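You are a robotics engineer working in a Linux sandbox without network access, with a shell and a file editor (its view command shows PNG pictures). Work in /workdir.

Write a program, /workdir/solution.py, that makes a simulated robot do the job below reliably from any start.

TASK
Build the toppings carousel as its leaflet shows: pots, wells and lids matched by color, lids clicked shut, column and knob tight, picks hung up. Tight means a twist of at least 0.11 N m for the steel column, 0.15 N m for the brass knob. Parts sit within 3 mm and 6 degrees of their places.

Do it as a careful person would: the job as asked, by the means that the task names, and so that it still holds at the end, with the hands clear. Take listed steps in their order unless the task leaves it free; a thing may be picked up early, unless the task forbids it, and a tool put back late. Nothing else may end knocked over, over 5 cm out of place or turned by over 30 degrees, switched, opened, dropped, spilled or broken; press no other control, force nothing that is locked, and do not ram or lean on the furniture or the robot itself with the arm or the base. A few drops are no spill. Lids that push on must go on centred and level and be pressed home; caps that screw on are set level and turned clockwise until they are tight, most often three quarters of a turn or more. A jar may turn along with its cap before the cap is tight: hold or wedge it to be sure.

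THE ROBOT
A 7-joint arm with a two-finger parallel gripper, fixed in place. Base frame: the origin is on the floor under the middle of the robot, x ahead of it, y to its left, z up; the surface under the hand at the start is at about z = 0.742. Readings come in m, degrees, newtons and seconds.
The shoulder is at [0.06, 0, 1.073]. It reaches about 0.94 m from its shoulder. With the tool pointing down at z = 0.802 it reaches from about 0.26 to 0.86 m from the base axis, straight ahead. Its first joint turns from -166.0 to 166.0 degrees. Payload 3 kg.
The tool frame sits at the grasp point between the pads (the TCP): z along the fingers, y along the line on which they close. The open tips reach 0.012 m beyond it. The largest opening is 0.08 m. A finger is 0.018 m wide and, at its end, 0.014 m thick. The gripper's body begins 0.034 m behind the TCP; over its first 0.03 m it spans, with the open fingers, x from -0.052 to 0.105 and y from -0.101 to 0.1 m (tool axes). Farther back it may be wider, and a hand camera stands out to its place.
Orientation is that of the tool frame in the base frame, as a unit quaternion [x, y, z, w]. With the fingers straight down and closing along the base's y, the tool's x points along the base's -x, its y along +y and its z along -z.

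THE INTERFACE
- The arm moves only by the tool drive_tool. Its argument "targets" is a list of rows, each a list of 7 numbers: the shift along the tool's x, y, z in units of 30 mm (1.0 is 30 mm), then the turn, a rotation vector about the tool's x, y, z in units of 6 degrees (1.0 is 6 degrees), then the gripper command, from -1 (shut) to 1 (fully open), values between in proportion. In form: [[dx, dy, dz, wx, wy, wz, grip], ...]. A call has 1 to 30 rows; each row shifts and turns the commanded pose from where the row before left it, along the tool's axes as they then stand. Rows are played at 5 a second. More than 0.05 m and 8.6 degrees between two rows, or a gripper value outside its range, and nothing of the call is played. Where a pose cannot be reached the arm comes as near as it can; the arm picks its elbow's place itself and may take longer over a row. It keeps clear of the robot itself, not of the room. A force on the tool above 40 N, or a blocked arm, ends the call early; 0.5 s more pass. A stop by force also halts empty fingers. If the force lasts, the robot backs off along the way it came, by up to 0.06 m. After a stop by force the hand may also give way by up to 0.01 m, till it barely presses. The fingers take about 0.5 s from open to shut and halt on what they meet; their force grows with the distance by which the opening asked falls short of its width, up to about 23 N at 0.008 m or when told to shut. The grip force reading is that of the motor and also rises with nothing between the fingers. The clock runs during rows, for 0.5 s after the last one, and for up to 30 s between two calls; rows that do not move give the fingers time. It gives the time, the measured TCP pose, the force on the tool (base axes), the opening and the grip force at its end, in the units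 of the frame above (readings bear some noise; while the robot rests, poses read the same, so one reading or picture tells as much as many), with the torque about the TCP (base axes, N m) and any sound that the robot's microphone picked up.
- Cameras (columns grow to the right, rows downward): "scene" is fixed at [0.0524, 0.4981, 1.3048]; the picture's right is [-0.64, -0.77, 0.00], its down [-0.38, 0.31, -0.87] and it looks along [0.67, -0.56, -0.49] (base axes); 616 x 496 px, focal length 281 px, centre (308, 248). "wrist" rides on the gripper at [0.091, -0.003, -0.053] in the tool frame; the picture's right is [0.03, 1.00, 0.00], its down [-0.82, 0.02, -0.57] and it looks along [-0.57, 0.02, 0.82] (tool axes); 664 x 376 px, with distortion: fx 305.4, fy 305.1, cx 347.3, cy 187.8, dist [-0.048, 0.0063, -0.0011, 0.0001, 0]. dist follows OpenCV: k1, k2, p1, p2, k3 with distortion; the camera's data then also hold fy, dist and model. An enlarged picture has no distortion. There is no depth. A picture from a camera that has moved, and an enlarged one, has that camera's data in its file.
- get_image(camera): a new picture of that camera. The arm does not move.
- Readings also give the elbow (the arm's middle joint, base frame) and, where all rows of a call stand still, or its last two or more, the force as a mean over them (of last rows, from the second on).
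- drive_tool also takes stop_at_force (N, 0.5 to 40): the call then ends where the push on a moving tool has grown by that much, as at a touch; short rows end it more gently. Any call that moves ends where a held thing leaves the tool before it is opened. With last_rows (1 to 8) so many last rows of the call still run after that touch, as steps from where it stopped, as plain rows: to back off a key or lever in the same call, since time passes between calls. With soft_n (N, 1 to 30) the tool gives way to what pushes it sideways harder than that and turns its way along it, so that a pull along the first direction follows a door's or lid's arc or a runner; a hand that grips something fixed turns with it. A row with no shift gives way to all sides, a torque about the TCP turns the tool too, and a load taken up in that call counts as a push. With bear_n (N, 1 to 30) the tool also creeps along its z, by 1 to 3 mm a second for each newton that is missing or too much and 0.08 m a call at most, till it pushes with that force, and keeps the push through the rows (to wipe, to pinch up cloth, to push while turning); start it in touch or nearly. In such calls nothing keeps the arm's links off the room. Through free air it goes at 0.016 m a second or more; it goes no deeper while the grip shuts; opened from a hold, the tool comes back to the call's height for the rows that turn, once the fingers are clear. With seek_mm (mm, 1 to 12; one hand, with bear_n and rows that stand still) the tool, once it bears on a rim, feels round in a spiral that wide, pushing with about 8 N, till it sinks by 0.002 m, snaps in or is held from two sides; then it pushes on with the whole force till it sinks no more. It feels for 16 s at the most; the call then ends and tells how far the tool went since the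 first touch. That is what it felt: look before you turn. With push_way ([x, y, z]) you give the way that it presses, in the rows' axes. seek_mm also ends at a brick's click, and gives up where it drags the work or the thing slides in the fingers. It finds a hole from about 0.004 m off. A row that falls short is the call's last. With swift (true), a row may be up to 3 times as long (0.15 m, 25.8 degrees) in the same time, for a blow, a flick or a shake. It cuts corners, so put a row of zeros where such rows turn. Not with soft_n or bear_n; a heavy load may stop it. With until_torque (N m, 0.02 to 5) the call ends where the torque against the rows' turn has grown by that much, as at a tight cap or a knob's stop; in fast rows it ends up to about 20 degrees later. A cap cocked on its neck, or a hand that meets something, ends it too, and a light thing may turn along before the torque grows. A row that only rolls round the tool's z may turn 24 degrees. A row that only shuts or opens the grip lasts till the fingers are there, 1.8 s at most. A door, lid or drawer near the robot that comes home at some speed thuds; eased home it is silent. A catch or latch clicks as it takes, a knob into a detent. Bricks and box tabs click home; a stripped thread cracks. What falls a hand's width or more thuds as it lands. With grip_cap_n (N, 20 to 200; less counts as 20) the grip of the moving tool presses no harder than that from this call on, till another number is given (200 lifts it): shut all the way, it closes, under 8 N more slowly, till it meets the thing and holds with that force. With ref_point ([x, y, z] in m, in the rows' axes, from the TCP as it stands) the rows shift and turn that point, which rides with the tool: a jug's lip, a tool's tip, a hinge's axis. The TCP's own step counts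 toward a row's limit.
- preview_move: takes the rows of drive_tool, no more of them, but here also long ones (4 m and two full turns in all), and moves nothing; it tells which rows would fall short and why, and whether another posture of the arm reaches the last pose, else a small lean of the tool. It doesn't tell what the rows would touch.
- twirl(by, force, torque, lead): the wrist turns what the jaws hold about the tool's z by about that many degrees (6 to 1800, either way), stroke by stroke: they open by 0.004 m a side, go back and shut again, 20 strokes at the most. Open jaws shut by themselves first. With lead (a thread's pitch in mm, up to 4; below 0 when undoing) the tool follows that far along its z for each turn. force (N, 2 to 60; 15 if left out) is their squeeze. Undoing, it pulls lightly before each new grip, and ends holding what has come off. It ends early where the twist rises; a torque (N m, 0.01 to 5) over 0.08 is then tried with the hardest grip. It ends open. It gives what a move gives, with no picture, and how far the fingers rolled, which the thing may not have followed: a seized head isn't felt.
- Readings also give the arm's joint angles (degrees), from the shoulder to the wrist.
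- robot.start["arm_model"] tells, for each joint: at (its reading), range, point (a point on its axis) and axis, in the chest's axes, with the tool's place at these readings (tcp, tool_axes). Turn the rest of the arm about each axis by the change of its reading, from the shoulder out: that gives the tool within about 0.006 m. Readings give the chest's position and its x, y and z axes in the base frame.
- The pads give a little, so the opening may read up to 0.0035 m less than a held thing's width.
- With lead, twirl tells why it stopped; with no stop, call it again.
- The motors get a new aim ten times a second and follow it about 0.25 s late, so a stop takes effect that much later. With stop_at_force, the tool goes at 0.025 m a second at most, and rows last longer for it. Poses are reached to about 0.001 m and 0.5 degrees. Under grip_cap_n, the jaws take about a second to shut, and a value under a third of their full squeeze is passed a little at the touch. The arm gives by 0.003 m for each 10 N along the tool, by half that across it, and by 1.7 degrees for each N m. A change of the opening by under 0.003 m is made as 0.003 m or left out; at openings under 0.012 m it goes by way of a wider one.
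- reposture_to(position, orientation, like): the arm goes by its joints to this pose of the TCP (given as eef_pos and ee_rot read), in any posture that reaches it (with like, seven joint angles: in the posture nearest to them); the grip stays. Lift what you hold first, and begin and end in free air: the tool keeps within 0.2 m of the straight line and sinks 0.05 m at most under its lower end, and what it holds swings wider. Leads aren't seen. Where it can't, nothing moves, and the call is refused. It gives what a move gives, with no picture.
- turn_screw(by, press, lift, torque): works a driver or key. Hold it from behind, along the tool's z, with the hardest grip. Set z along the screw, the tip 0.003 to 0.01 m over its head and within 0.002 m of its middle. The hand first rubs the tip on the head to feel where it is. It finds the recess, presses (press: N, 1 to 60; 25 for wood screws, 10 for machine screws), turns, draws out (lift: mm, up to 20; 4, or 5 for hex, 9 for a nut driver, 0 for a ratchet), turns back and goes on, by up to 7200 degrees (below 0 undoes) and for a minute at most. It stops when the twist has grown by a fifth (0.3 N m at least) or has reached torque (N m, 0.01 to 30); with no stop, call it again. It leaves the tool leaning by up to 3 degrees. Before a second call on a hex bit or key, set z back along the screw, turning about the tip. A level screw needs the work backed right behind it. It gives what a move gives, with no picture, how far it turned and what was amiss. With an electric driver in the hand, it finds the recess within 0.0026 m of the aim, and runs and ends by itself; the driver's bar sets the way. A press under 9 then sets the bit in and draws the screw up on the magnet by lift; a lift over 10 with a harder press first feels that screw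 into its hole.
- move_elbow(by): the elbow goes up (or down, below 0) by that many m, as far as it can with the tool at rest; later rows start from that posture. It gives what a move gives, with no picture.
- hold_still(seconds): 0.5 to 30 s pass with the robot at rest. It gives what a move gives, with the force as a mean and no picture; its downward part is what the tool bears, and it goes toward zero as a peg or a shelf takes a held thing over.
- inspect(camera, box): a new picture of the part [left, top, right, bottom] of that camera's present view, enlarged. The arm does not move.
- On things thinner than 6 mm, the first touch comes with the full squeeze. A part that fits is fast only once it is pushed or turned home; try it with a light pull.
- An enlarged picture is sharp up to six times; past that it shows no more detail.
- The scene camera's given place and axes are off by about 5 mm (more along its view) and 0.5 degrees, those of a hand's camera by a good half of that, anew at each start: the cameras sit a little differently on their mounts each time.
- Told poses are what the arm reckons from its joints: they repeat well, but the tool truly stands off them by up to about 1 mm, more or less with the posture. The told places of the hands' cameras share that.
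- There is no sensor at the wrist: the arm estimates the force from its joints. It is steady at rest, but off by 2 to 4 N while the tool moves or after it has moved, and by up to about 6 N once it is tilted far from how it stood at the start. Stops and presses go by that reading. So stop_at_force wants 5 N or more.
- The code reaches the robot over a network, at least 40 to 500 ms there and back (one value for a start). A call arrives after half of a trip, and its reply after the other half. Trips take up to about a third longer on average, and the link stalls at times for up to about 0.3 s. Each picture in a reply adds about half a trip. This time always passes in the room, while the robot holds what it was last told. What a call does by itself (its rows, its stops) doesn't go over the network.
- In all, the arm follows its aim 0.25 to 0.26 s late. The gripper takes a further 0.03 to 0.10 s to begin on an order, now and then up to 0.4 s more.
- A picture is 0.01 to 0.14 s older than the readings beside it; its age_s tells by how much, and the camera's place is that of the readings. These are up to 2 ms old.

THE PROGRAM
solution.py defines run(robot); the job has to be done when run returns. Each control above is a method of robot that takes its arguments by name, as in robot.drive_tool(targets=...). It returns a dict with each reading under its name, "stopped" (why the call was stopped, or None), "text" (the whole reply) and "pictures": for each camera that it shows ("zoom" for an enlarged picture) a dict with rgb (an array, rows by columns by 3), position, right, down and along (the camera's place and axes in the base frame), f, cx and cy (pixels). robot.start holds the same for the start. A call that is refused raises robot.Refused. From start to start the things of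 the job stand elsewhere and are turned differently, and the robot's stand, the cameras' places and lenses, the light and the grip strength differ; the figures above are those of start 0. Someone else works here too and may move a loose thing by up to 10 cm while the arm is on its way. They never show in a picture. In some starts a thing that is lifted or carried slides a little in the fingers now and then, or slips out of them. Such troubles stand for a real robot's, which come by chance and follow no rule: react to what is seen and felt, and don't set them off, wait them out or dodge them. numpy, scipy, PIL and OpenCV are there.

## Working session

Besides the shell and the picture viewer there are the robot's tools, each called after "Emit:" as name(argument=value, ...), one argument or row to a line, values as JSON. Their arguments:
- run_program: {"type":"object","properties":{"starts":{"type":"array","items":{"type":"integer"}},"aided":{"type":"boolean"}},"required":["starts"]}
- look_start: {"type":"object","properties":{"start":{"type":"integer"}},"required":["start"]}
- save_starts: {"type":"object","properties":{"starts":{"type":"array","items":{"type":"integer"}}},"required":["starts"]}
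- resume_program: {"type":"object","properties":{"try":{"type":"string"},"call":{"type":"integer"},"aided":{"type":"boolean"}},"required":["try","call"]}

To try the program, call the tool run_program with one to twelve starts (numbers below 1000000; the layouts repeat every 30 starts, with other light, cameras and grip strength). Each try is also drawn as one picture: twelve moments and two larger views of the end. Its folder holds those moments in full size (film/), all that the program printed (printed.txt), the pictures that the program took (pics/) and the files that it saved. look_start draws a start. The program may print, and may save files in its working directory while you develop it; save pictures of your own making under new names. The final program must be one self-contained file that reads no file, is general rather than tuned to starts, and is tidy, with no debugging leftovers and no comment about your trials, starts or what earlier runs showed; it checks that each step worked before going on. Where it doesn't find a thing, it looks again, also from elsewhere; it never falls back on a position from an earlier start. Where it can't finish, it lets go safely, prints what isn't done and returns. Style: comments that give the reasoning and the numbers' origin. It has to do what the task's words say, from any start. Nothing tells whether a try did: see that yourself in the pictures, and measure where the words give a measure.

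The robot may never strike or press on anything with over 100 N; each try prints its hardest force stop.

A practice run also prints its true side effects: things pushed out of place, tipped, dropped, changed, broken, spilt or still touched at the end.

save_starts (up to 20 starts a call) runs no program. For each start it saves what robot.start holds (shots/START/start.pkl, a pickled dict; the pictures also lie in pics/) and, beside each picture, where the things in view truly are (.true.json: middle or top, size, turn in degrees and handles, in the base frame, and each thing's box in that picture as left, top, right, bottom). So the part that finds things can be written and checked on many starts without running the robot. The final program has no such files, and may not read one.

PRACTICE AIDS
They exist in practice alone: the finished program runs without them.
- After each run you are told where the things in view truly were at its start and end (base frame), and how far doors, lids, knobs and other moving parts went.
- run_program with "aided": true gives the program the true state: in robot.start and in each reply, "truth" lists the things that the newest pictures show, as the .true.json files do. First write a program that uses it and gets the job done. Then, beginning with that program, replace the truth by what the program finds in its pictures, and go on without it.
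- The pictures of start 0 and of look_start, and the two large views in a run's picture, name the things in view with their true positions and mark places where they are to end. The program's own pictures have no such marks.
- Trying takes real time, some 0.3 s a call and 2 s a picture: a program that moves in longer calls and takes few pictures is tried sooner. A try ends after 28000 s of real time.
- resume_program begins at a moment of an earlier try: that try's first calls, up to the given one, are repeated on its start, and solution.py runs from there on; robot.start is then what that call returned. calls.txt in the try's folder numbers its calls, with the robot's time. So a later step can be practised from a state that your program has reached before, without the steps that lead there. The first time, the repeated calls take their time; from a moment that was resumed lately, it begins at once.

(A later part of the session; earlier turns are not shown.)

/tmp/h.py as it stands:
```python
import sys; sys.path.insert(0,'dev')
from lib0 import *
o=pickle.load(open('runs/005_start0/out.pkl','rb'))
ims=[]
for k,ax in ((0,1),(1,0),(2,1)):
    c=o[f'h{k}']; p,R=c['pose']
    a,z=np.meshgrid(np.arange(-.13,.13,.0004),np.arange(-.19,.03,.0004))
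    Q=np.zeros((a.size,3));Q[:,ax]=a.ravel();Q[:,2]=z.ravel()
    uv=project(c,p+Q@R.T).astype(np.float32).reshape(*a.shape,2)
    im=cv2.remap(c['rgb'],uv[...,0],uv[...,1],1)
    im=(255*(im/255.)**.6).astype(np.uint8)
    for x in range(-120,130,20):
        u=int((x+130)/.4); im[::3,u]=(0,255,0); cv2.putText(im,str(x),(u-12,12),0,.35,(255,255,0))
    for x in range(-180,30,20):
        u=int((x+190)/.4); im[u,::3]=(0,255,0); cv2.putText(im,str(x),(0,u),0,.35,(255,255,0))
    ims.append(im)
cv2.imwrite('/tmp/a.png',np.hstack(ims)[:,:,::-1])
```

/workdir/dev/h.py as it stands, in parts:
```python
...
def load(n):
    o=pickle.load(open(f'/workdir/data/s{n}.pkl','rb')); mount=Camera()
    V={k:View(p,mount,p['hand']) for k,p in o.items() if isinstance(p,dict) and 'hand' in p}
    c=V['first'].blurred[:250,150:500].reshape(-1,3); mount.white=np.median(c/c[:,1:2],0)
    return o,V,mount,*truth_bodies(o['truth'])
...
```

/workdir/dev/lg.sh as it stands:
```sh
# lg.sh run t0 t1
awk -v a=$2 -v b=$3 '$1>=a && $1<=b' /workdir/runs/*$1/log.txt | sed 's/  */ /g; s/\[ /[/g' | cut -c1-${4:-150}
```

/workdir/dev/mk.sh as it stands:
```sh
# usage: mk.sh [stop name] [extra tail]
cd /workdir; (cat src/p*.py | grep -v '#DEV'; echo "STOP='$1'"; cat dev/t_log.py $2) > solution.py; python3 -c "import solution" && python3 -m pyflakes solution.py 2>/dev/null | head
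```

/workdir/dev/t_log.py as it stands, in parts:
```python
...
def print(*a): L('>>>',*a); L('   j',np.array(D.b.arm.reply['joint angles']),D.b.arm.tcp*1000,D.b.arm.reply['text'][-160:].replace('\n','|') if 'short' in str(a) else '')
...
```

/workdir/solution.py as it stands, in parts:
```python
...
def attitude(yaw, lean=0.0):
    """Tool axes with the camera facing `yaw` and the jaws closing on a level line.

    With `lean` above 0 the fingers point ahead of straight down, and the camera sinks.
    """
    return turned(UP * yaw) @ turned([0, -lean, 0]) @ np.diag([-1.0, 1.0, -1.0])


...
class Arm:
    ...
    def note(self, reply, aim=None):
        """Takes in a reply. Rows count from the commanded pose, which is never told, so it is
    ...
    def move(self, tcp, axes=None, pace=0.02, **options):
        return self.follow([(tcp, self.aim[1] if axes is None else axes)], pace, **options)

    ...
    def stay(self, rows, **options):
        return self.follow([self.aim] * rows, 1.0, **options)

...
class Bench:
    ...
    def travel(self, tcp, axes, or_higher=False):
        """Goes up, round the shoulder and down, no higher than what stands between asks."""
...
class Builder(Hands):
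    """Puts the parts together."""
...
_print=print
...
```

```bash
cd /workdir && bash dev/lg.sh 018_start80 195 240 170; echo; bash dev/lg.sh 018_start64 1335 1500 170; echo; bash dev/lg.sh 018_start88 225 262 170
```

```text
 197 sight base #21 sup 0.61 moved [0.5 -0.3] d266 err[0. 0.2 0.1] tilt 0/0.0 yaw -9.0
 197 sight turntable #22 sup 0.94 moved [-0. -0.8] d259 err[-0.2 0.3 0.2] tilt 0/0.0 yaw -78.0
 197 DONE turntable call 118 j [4 4 19 132 -1 43 103]
 201 sight column #23 sup 0.83 moved [-0.2 0.7] d187 err[-1. -0.4 0. ] tilt 0/0.0 yaw 120.0
 206 sight column #24 sup 0.87 moved [0.1 -0.1] d154 err[-0.9 -0.3 0. ] tilt 0/0.0 yaw 120.0
 211 take column #25 sup 0.91 [0.7 -0.2 72.3] ax -0.0 sc 0.991
 211 way 14.0 (276, 5)
 211 way 14.0 (276, 5)
 215 sight base #26 sup 0.72 moved [-0.1 0.8] d219 err[-0.9 0.2 0.1] tilt 0/0.0 yaw -9.0
 215 load column #27 sup 0.83 [0.7 -0.2 72.3] ax -0.0 err[-0.7 -0.6 -0.3] tilt 0/0.1 yaw 125.0
 217 load column #28 sup 0.83 [0.7 -0.2 72.3] ax -0.0 err[-1.3 -0.9 0.2] tilt 0/0.1 yaw 125.0
 218 load column #29 sup 0.92 [0.7 -0.2 72.3] ax -0.0 err[-1. -0.6 0.3] tilt 0/0.1 yaw 125.0
 221 c137 8 [533.2 160.7 878.4] w16.6 F [-0.3 0.3 1.8] touch 
 222 c138 8 [533.2 160.7 878.4] w16.6 F [-0.2 0.6 1.6] touch 
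 222 missing 4.2 off [-0.6 -0.1]
 227 c140 [533.1 162.1 878.3] w16.3 F [-0.9 0.4 -9.7] 
 228 NOTE caught
 232 >>> Mishap: the arm fell short.
 232 j [97.8 98.6 -102.5 129.1 88.8 105.2 118.7] [533. 161.1 937.4] )|joints allow a turn about the tool's z of: [0.0, -320.0]|chest position: [0.0001, -0.0, 1.073]|chest

1335 sight first pick #149 sup 0.99 moved [-0.1 0.1] d139 err[1.9 -0.3 -0.2] tilt 0/0.0 yaw -138.0
1340 sight first pick #150 sup 0.98 moved [0.1 -0.1] d115 err[1.8 -0.4 -0.2] tilt 0/0.0 yaw -138.0
1347 take first pick #151 sup 0.35 [35.5 0.1 62.6] ax -29.7 sc 1.001
1347 way 2.5 (6, 0)
1347 way 2.5 (6, 0)
1352 sight hanger #152 sup 0.89 moved [0.6 0.4] d136 err[-0.8 1.1 -0.2] tilt 0/0.0 yaw -145.0
1352 load first pick #153 sup 0.74 [35.5 0.1 62.6] ax -29.7 err[-0.2 0.4 -0.5] tilt 1/0.3 yaw 129.0
1358 load first pick #154 sup 0.64 [35.5 0.1 62.6] ax -29.7 err[0.2 0.9 -0.3] tilt 0/0.2 yaw 130.0
1360 load first pick #155 sup 0.60 [35.5 0.1 62.6] ax -29.7 err[0.4 0.8 -0.5] tilt 0/0.3 yaw 130.0
1370 c728 8 [690.4 139.1 911.2] w12.1 F [-0.2 1.2 -0.5] touch 
1372 c729 8 [690. 139.6 911.2] w12.1 F [-0.2 1. -0.5] touch 
1372 missing -0.3 off [0.4 -0. ]
1377 sight turntable #156 sup 0.87 moved [-0.4 -0.2] d335 err[-1.1 1.9 -0.4] tilt 0/0.0 yaw -75.0
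1377 sight first pick #157 sup 0.97 moved [0.3 0. ] d256 err[-0.3 0.7 -0.6] tilt 0/0.0 yaw 130.0
1377 DONE first pick call 735 j [81 47 -88 105 49 78 -26]
1377 NOTE L-40
1385 sight second pick #158 sup 0.98 moved [-0.2 -0.7] d199 err[0.2 -0.1 -0.2] tilt 0/0.0 yaw -47.0
1390 sight second pick #159 sup 0.93 moved [0.2 0. ] d159 err[0.1 -0.3 -0.2] tilt 0/0.0 yaw -47.0
1397 take second pick #160 sup 0.38 [-47.2 0.2 55.4] ax 40.3 sc 1.002
1397 way 2.9 (306, 10)
1397 way 2.9 (306, 10)
1404 >>> Mishap: the arm fell short.
1404 j [20.3 77.5 -57.1 25.2 25.7 116.7 -49.5] [746.8 -1.2 937.8] s)|joints allow a turn about the tool's z of: [170.0, -160.0]|chest position: [0.0, 0.0, 1.0731]|chest a
1408 c751 [744.1 -1.3 964.6] w20.1 F [-0.8 0.6 -0.2] thud 
1411 >>> Mishap: the arm fell short.
1411 j [15.5 68.1 -29.3 26.3 -0.7 118.6 -46.2] [741.2 -2. 991. ] s)|joints allow a turn about the tool's z of: [170.0, -160.0]|chest position: [0.0, 0.0, 1.0731]|chest ax
1418 sight turntable #161 sup 0.88 moved [0.1 -0. ] d250 err[-0.8 2. -0.4] tilt 0/0.0 yaw -75.0
1422 sight second pick #162 NONE sup 0.01 moved [0. 0.] d173 err[23.5 -148.6 52. ] tilt 0/0.3 yaw 130.0
1422 >>> Mishap: the second pick is not where it was.
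1422 j [24.7 29.2 -31.2 87.3 15.9 68.1 -21.4] [744.5 -1.4 1036.7] 
1431 sight turntable #163 sup 0.87 moved [-0.3 -0. ] d248 err[-1.1 2.1 -0.4] tilt 0/0.0 yaw -75.0
1451 SURVEY second pick [776.9 -196.3 786.8] tilt 0 true ([0.777, -0.197, 0.787], 0) #164 #165 #166 #167
1451 NOTE L-40
1459 sight second pick #168 sup 0.94 moved [-0.3 0. ] d198 err[0.5 0.6 -0.2] tilt 0/0.0 yaw 161.0
1464 sight second pick #169 sup 0.97 moved [0.1 -0.1] d159 err[0.5 0.5 -0.2] tilt 0/0.0 yaw 161.0
1471 take second pick #170 sup 0.39 [-45.6 -0.1 55.4] ax 40.1 sc 0.996
1471 way 2.4 (306, 10)
1471 way 2.4 (306, 10)
1475 >>> Mishap: the arm fell short.
1475 j [7.7 75.9 -36.2 25. 2.1 106.8 -57.2] [767.4 -125.1 921.5] s)|joints allow a turn about the tool's z of: [180.0, -150.0]|chest position: [0.0, 0.0, 1.0731]|chest ax
1480 c787 [765. -125.6 958.3] w20.1 F [-2. 1. 0.1] thud 
1482 >>> Mishap: the arm fell short.
1482 j [7.2 70.3 -34.6 23.7 -1.3 111.9 -59.9] [761.5 -125.9 996.7] w a turn about the tool's z of: [180.0, -150.0]|chest position: [0.0, 0.0, 1.0731]|chest axes: [[1.0, 0
1489 sight turntable #171 sup 0.86 moved [-0.1 0. ] d250 err[-1.1 2.1 -0.4] tilt 0/0.0 yaw -75.0
1494 sight second pick #172 NONE sup 0.05 moved [0. 0.] d173 err[30. -16.1 183.5] tilt 90/0.8 yaw 61.0
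1494 >>> Mishap: the second pick is not where it was.
1494 j [15.7 37.6 -36.2 77.3 22.3 72.4 -23.5] [763.7 -126.1 1030.4] 

 227 take knob #24 sup 0.91 [0. 0.2 14.7] ax 0.1 sc 0.995
 227 NOTE put-knob0
 230 load knob #25 sup 0.85 [0. 0.2 14.7] ax 0.1 err[-0.5 0. 0.8] tilt 0/0.1 yaw -159.0
 234 c135 6 [630.4 455.6 746.8] w24.4 F [-1.1 -0.3 -1.6] touch 
 238 NOTE L-40
 242 >>> Mishap: the arm fell short.
 242 j [41.4 80.2 -3.8 26.6 -2.5 83. -31.8] [659.7 481.3 796.8] ts allow a turn about the tool's z of: [150.0, -180.0]|chest position: [0.0001, -0.0001, 1.0729]|chest axe
 249 sight base #26 sup 0.82 moved [-0.5 -0.1] d261 err[-1.1 0.6 0.3] tilt 0/0.0 yaw -91.0
 249 NOTE L-40
 257 sight turntable #27 sup 0.91 moved [-0.5 -0.3] d180 err[-0.1 -1.3 -0.1] tilt 0/0.0 yaw -97.0
```

```bash
cd /workdir && grep -h -B3 -A2 -E 'above 40|40 N' runs/018_start7[06]/log.txt | sed 's/  */ /g' | cut -c1-200; ls runs/018_start64 runs/018_start64/film; ls runs | tail -12
```

```text
 233 NOTE put-lid0
 236 load green lid #22 sup 0.41 [ 1.9 0.1 15.9] ax -14.8 
 240 c126 6 [497.6 -60.9 760.9] w42.1 F [-1. 0.6 1.4] touch 
 242 c128 [496.9 -61.2 760.1] w51.1 F [-1.8 1.1 2.3] stopped in row 1: the force on the tool passed its limit at 40 N (the 
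 249 sight turntable #23 sup 0.95 moved [-0.9 -0.5] d152 err[-0.6 1. -0.5] tilt 0/0.0 yaw -78.0
 255 sight turntable #24 sup 0.93 moved [-0.2 0. ] d122 err[-0.8 1.1 -0.5] tilt 0/0.0 yaw -78.0
--
 925 sight knob #140 sup 0.94 moved [ 0.2 -0.4] d150 err[ 0.1 -0.8 -0.2] tilt 0/0.2 yaw 10.0
 929 sight knob #141 sup 0.95 moved [-0.4 -0.1] d121 err[ 0. -0.4 -0.2] tilt 0/0.2 yaw 10.0
 994 c599 twirl [ 600.5 -313.6 908.2] w33.4 F [0.1 0.2 0.2] 1080.0
1048 c600 twirl [ 600.2 -313.7 906.3] w20.5 F [ 1.9 -1.4 0.7] the force on the tool passed its limit at 40 N (the readings are from 790.0
1063 NOTE T-0.01
1074 NOTE T-0.01
1101 c624 twirl [ 600.3 -314. 906. ] w32.3 F [ 2.2 -1.2 -0.9] the twist at the wrist rose to the torque asked for 373.0
1116 NOTE T0.06
1128 NOTE T0.08
1140 NOTE T-0.04
1151 NOTE T-0.04
1163 NOTE T-0.02
runs/018_start64:
calls.txt
film
film.png
log.txt
pics
printed.txt
solution.py
state1.pkl
state14.pkl
state16.pkl
state4.pkl
state9.pkl
views.pkl

runs/018_start64/film:
00_0s.png
01_45s.png
02_125s.png
03_188s.png
04_394s.png
05_522s.png
06_768s.png
07_974s.png
08_1146s.png
09_1340s.png
10_1620s.png
11_1824s.png
016_start63
016_start69
016_start81
017_start0
018_start64
018_start70
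018_start76
018_start80
018_start85
018_start86
018_start87
018_start88
```

View /workdir/runs/018_start64/film.png

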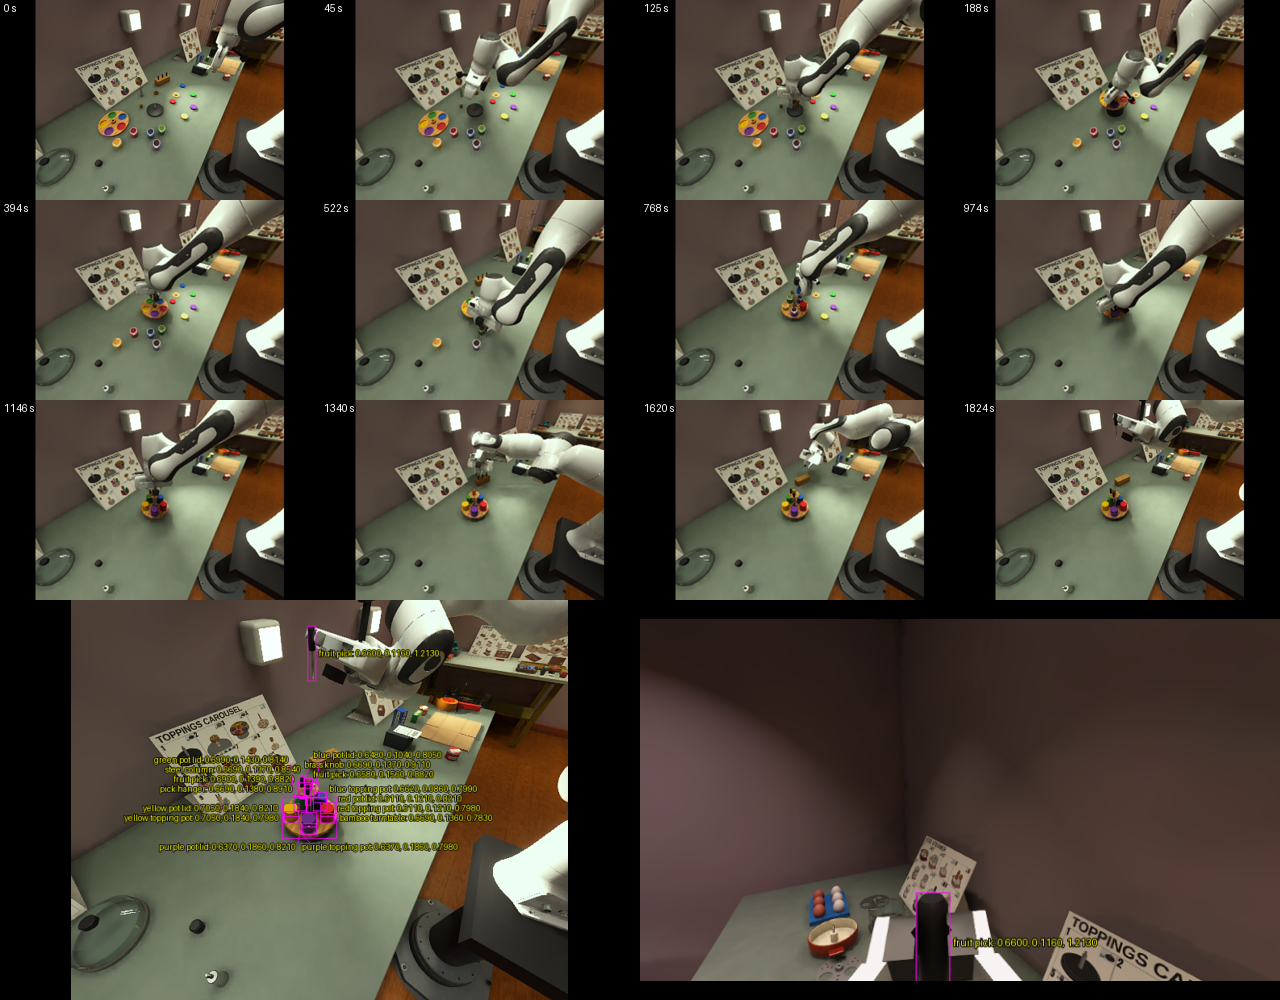

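```bash
cd /workdir && cat runs/018_start64/printed.txt | cut -c1-600; grep -h DONE runs/018_start64/log.txt | sed 's/  */ /g' | cut -c1-100; grep -n -E '^ *(128|600)\b' runs/018_start70/calls.txt runs/018_start76/calls.txt | cut -c1-400; sed -n 120,132p runs/018_start70/calls.txt | cut -c1-250
```

```text
1824 >>> Not done: third pick.
 141 DONE ring call 68 j [ -5 19 23 116 -10 46 89]
 214 DONE turntable call 115 j [-21 14 34 120 -11 47 20]
 426 DONE column call 197 j [ 10 8 0 114 0 56 -19]
 468 DONE red pot call 226 j [ -2 7 10 125 -1 47 -51]
 513 DONE blue pot call 256 j [ -9 25 17 100 -9 55 -126]
 560 DONE green pot call 288 j [ -11 39 32 82 -22 64 -179]
 645 DONE yellow pot call 335 j [ 47 25 -31 102 15 55 75]
 688 DONE purple pot call 368 j [ 56 13 -36 120 10 49 68]
 746 DONE red lid call 408 j [ 22 4 -15 125 1 50 -47]
 809 DONE blue lid call 453 j [ 17 12 -15 114 4 53 -54]
 865 DONE green lid call 491 j [ 7 32 0 83 0 63 -113]
 923 DONE yellow lid call 532 j [ 7 35 13 79 -9 66 -170]
 982 DONE purple lid call 570 j [ 35 6 -16 123 2 50 35]
1027 DONE hanger call 602 j [ 30 4 -17 114 1 61 23]
1327 DONE knob call 704 j [ 64 49 -81 87 49 85 -142]
1377 DONE first pick call 735 j [ 81 47 -88 105 49 78 -26]
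1596 DONE second pick call 854 j [ 34 20 -26 95 10 65 -120]
runs/018_start70/calls.txt:128:128 242.4 s drive_tool
runs/018_start70/calls.txt:600:600 1120.6 s drive_tool
runs/018_start76/calls.txt:128:128 224.5 s inspect
runs/018_start76/calls.txt:600:600 1048.6 s twirl
120 231.3 s drive_tool
121 231.7 s inspect
122 233.2 s drive_tool
123 236.1 s drive_tool
124 236.4 s inspect
125 237.6 s drive_tool
126 240.1 s drive_tool
127 241.3 s drive_tool
128 242.4 s drive_tool
129 243.8 s drive_tool
130 249.8 s drive_tool
131 250.1 s inspect
132 253.3 s drive_tool
```

```bash
cd /workdir && ls dev; cat dev/h.py dev/ed.py; ls runs/*/state1.pkl | tr '\n' ' '; python3 - <<'E'
import pickle
s=pickle.load(open('shots/0/start.pkl','rb'))
print({k:(v if k not in('pictures','text') else '') for k,v in s.items()})
E
```

```text
cl.sh
ed.py
err.py
h.py
he0.npy
lg.sh
lib0.py
m1.py
m2.py
m3.py
meas.py
mk.sh
mont.py
sh.py
sum.py
t_hand.py
t_ident.py
t_log.py
t_slid.py
t_survey.py
two.sh
"""offline harness"""
import glob,pickle,time,sys
for f in sorted(glob.glob('/workdir/src/p*.py')): exec(compile(open(f).read(),f,'exec'))
np.set_printoptions(precision=2,suppress=True,linewidth=170)
KIND={'carousel base':'base','brass ring':'ring','bamboo turntable':'turntable','pick hanger':'hanger','fruit pick':'pick','steel column':'column','brass knob':'knob'}
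def truth_bodies(T):
    tt=[t for t in T if t['name']=='bamboo turntable'][0]; s=tt['size'][0]/.18
    out={};B=[t for t in T if t['name']=='carousel base'][0]; zs=[]
    for t in T:
        n=t['name']; k=KIND.get(n); name=k
        if n.endswith('topping pot'): k='pot'; name=n.split()[0]+' pot'
        if n.endswith('pot lid'): k='lid'; name=n.split()[0]+' lid'
        if not k: continue
        if k=='column' and max(t['size'])<.095: continue
        if k=='pick': name='pick %d'%sum(q.startswith('pick') for q in out)
        ax=turned(UP*(t['yaw']-90)); out[name]=Body(k,np.array(t['centre'])-UP*SHAPES[k].height*s/2,ax,s)
        if k!='pick': zs.append(out[name].foot[2])
    return out,s,np.median(zs)
def load(n):
    o=pickle.load(open(f'/workdir/data/s{n}.pkl','rb')); mount=Camera()
    V={k:View(p,mount,p['hand']) for k,p in o.items() if isinstance(p,dict) and 'hand' in p}
    c=V['first'].blurred[:250,150:500].reshape(-1,3); mount.white=np.median(c/c[:,1:2],0)
    return o,V,mount,*truth_bodies(o['truth'])
ALL=[int(f[-6:-4]) for f in sorted(glob.glob('/workdir/data/s*.pkl'))]
def draw(v,bodies,others=(),col=(0,255,0),k=1):
    im=cv2.resize((255*(v.rgb/255.)**.75).astype(np.uint8),None,fx=k,fy=k)
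    for b in bodies:
        for p in v.edges(b,others)[1]:
            if abs(p).max()<1e4: cv2.circle(im,tuple(int(x) for x in ((p+.5)*k-.5)*16),10,col,-1,cv2.LINE_AA,4)
    return np.ascontiguousarray(im[::-1,::-1])
def sheet(ims,cols,size,names=None,f='/tmp/a.png'):
    o=[]
    for i,im in enumerate(ims):
        k=min(size[0]/im.shape[1],size[1]/im.shape[0]); im=cv2.resize(im,None,fx=k,fy=k,interpolation=cv2.INTER_AREA); c=np.zeros((size[1],size[0],3),np.uint8); im=im[:size[1],:size[0]]; c[:im.shape[0],:im.shape[1]]=im
        if names: cv2.putText(c,str(names[i]),(3,12),0,.42,(255,255,0),1)
        o.append(c)
    while len(o)%cols: o.append(o[0]*0)
    cv2.imwrite(f,np.vstack([np.hstack(o[i:i+cols]) for i in range(0,len(o),cols)])[:,:,::-1])
def loadc(n):
    o,V,mount,T,s,z=load(n); m,foot,sc=pickle.load(open('/workdir/data/cal.pkl','rb'))[n]; mount.mount=m
    d=foot-at_height(T['base'].foot,z)
    T={k:replace(b,scale=sc,foot=at_height(b.foot+d,foot[2]+(5.5*MM*sc if b.kind=='pick' else 0))) for k,b in T.items()}
    return o,V,T,sc,foot[2]
def sil(v,b):
    m=np.zeros(v.rgb.shape[:2],np.uint8); a=np.linspace(0,6.283,24); c=b.shape.corners
    for (r0,z0),(r1,z1) in zip(c,np.roll(c,-1,0)):
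        p=np.vstack([np.c_[r*np.cos(a),r*np.sin(a),z+0*a] for r,z in((r0,z0),(r1,z1))])
        cv2.fillConvexPoly(m,cv2.convexHull(np.clip(v.project(b.world(p)),-2000,2000).round().astype(np.int32)),1)
    return m
def runviews(a):
    out=[]
    for v in pickle.load(open(sorted(glob.glob(f'/workdir/runs/*{a}/views.pkl'))[-1],'rb')):
        c=Camera(); c.mount=v['mount']; c.white=v['white']
        V=View(dict(rgb=cv2.imdecode(v['raw'],1),position=v['told'],right=v['axes'][:,0],down=v['axes'][:,1],along=v['axes'][:,2],f=v['f'],cx=v['c'][0]+.5,cy=v['c'][1]+.5),c,v['hand'])
        V.n,V.tag,V.body,V.others,V.extra=v['n'],v['tag'],Body(*v['body']),[Body(*o) for o in v['others']],v.get('extra'); out.append(V)
    return out
import glob
def _f(k): return glob.glob(f'/workdir/src/p{k}*.py')[0] if isinstance(k,int) else k
def sub(k,a,b):
    f=_f(k); s=open(f).read(); assert s.count(a)==1,(f,s.count(a),a); open(f,'w').write(s.replace(a,b))
def cut(k,a,b,new):
    f=_f(k); s=open(f).read(); i=s.index(a); j=s.index(b,i+1) if b else len(s); open(f,'w').write(s[:i]+new+s[j:])
runs/016_start63/state1.pkl runs/016_start69/state1.pkl runs/016_start81/state1.pkl runs/018_start64/state1.pkl runs/018_start70/state1.pkl runs/018_start76/state1.pkl runs/018_start80/state1.pkl runs/018_start85/state1.pkl runs/018_start86/state1.pkl runs/018_start87/state1.pkl runs/018_start88/state1.pkl {'stopped': None, 'text': '', 'time_s': 0.0, 'eef_pos': [0.4932, 0.1165, 1.0288], 'ee_rot': [0.0, 1.0, 0.0, 0.0], 'wrist_force': [0.0, 0.0, 0.0], 'torque': [0.0, 0.0, 0.0], 'width': 0.08, 'gripper_force': 0.1, 'joint angles': [14.7, -14.0, 0.3, 140.8, 0.1, 53.2, 14.9], 'elbow': [0.0629, 0.0008, 1.4], 'chest position': [0.0001, -0.0, 1.073], 'chest axes': [[1.0, 0.0001, 0.0], [-0.0001, 1.0, 0.0], [0.0, 0.0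, 1.0]], 'pictures': '', 'arm_model': {'at': [14.73, -14.02, 0.29, 140.81, 0.11, 53.16, 14.91], 'range': [[-164.0, 164.0], [-99.0, 99.0], [-164.0, 164.0], [6.0, 174.0], [-164.0, 164.0], [-33.0, 179.0], [-209.0, 119.0]], 'point': [[0.06, 0.0, 0.0], [0.06, 0.0, 0.0], [-0.014, -0.0195, 0.3066], [0.0633, 0.0013, 0.3266], [0.4081, 0.0936, 0.1626], [0.4081, 0.0936, 0.1626], [0.4932, 0.1163, 0.0557]], 'axis': [[0.0, 0.0, 1.0], [-0.2543, 0.9671, 0.0], [-0.2342, -0.0616, 0.9702], [-0.2591, 0.9659, -0.0012], [0.7736, 0.2067, -0.599], [-0.2579, 0.9662, 0.0004], [0.0007, 0.0005, -1.0]], 'slides': [False, False, False, False, False, False, False], 'tcp': [0.4932, 0.1164, -0.0443], 'tool_axes': [[-1.0, -0.0006, -0.0006], [-0.0006, 1.0, 0.0005], [0.0007, 0.0005, -1.0]]}}
```

```bash
cd /workdir && cp solution.py old/v2_solution.py && cp -r src old/v2 && cat > /tmp/tail.py <<'E'

def run(robot):
    b=Builder(robot); arm=b.arm
    def show(t,r): _print(t,r['time_s'],np.round(r['joint angles']),np.round(np.array(r['eef_pos'])*1000,1),np.round(r['elbow'],3),repr(r['stopped']),'|',r['text'][:r['text'].find('time_s')][:260].replace('\n','|'),[k for k in r if k not in robot.start])
    p=np.array([.6,0,.98])
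    b.travel(p,attitude(0)); show('a',arm.reply)
    for y in (170,-90,170):
        b.travel(p,attitude(y,-20)); show('y',arm.reply)
    for k in range(2):
        try: arm.note(robot.move_elbow(by=0.3)); show('elbow',arm.reply)
        except Exception as e: _print('refused',e)
    arm.note(robot.move_elbow(by=-0.15)); show('down',arm.reply)
    arm.stay(2); show('stay',arm.reply)
    arm.note(robot.move_elbow(by=0.3)); show('up',arm.reply)
    arm.move(np.array([.95,0,.98]),attitude(170)); show('far',arm.reply)
    arm.stay(2); show('stay',arm.reply)
E
bash dev/mk.sh "" /tmp/tail.py; ls data | head -40 | tr '\n' ' '
```

```text
cal.pkl f30.pk f31.pk f32.pk f33.pk f34.pk f35.pk f36.pk f37.pk f38.pk f39.pk f40.pk f41.pk f42.pk f43.pk f44.pk f45.pk f46.pk f47.pk f48.pk f49.pk f50.pk f51.pk f53.pk f55.pk f57.pk s30.pkl s31.pkl s32.pkl s33.pkl s34.pkl s35.pkl s36.pkl s37.pkl s38.pkl s39.pkl s40.pkl s41.pkl s42.pkl s43.pkl 
```

Emit:
run_program(
  starts=[0],
  aided=true,
)

```text
start 0: the program ran to its end; ended at 42 s after 13 calls; force stops 0; side effects: none; picture: runs/019_start0/film.png
truly, at the start (base frame, m): carousel base middle [0.535, 0.091, 0.775], turned -80.0 degrees; brass ring middle [0.693, -0.206, 0.747], turned 169.0 degrees; bamboo turntable middle [0.786, 0.208, 0.757], turned -78.0 degrees; pick hanger middle [0.503, -0.038, 0.749], turned 35.0 degrees; red topping pot middle [0.409, 0.214, 0.765], turned -74.0 degrees; blue topping pot middle [0.638, 0.37, 0.765], turned 112.0 degrees; green topping pot middle [0.561, 0.254, 0.765], turned -139.0 degrees; yellow topping pot middle [0.393, 0.277, 0.765], turned -166.0 degrees; purple topping pot middle [0.651, 0.219, 0.765], turned 62.0 degrees; fruit pick middle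 [0.805, -0.147, 0.788], turned -136.0 degrees; fruit pick middle [0.799, -0.189, 0.788], turned 127.0 degrees; steel column middle [0.782, 0.054, 0.794], turned 98.0 degrees; brass knob middle [0.685, 0.126, 0.753], turned 54.0 degrees; red pot lid middle [0.668, -0.088, 0.748], turned 44.0 degrees; blue pot lid middle [0.589, -0.173, 0.748], turned 33.0 degrees; green pot lid middle [0.762, -0.285, 0.748], turned 107.0 degrees
truly, at the end (base frame, m): carousel base middle [0.535, 0.091, 0.775], turned -80.0 degrees; brass ring middle [0.693, -0.206, 0.747], turned 169.0 degrees; bamboo turntable middle [0.786, 0.208, 0.757], turned -78.0 degrees; pick hanger middle [0.503, -0.038, 0.749], turned 35.0 degrees; red topping pot middle [0.409, 0.214, 0.765], turned -74.0 degrees; blue topping pot middle [0.638, 0.37, 0.765], turned 112.0 degrees; green topping pot middle [0.561, 0.254, 0.765], turned -139.0 degrees; yellow topping pot middle [0.393, 0.277, 0.765], turned -166.0 degrees; purple topping pot middle [0.651, 0.219, 0.765], turned 62.0 degrees; fruit pick middle [0.811, -0.105, 0.788], turned 75.0 degrees; fruit pick middle [0.805, -0.147, 0.788], turned -136.0 degrees; fruit pick middle [0.799, -0.189, 0.788], turned 127.0 degrees; steel column middle [0.782, 0.054, 0.794], turned 98.0 degrees; brass knob middle [0.685, 0.126, 0.753], turned 54.0 degrees; red pot lid middle [0.668, -0.088, 0.748], turned 44.0 degrees; blue pot lid middle [0.589, -0.173, 0.748], turned 33.0 degrees
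a 2.8 [  8.   5.  -8. 126.   1.  48.  -1.] [600.2  -0.3 980.1] [0.2 0.  1.4] None |  ["joints allow a turn about the tool's z of"]
y 9.4 [   2.   -0.   -3.  141.  -10.   20. -161.] [600.1  -0.5 980.3] [ 0.1 -0.   1.4] None |  ['mean force', "joints allow a turn about the tool's z of"]
y 19.4 [  6.   7. -12. 125.  27.  54.  68.] [599.7  -0.1 980.5] [ 0.2 -0.   1.4] None |  ['mean force', "joints allow a turn about the tool's z of"]
y 29.3 [   0.   -0.   -1.  141.  -10.   20. -161.] [599.9  -0.9 980.1] [ 0.1 -0.   1.4] None |  ['mean force', "joints allow a turn about the tool's z of"]
elbow 30.2 [   0.   -0.   -1.  141.  -10.   20. -161.] [599.9  -0.9 980. ] [ 0.1 -0.   1.4] None |  ['out of reach, approached as far as the arm can']
elbow 31.2 [   0.   -0.   -1.  141.  -10.   20. -161.] [599.9  -0.9 980. ] [ 0.1 -0.   1.4] None |  ['out of reach, approached as far as the arm can']
down 34.4 [  90.  -28.  -90.  136.  -58.   35. -129.] [599.9  -0.1 979.8] [ 0.1 -0.1  1.4] None |  ['out of reach, approached as far as the arm can']
stay 35.5 [  90.  -27.  -90.  136.  -58.   35. -129.] [599.9   0.1 979.9] [ 0.1 -0.1  1.4] None |  ['mean force', "joints allow a turn about the tool's z of"]
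up 37.0 [  87.   -8.  -89.  140.  -28.   22. -149.] [599.9  -0.2 980. ] [ 0.1 -0.   1.4] None |  ['out of reach, approached as far as the arm can']
far 40.9 [ 164.  -75. -114.   29.  -64.   88. -160.] [873.2   0.3 978.8] [ 0.4 -0.   1.1] None |  ['out of reach, approached as far as the arm can', "joints allow a turn about the tool's z of"]
stay 41.9 [ 164.  -75. -114.   29.  -64.   88. -160.] [873.5   0.3 979.5] [ 0.4 -0.   1.1] None |  ['mean force', "joints allow a turn about the tool's z of"]
```

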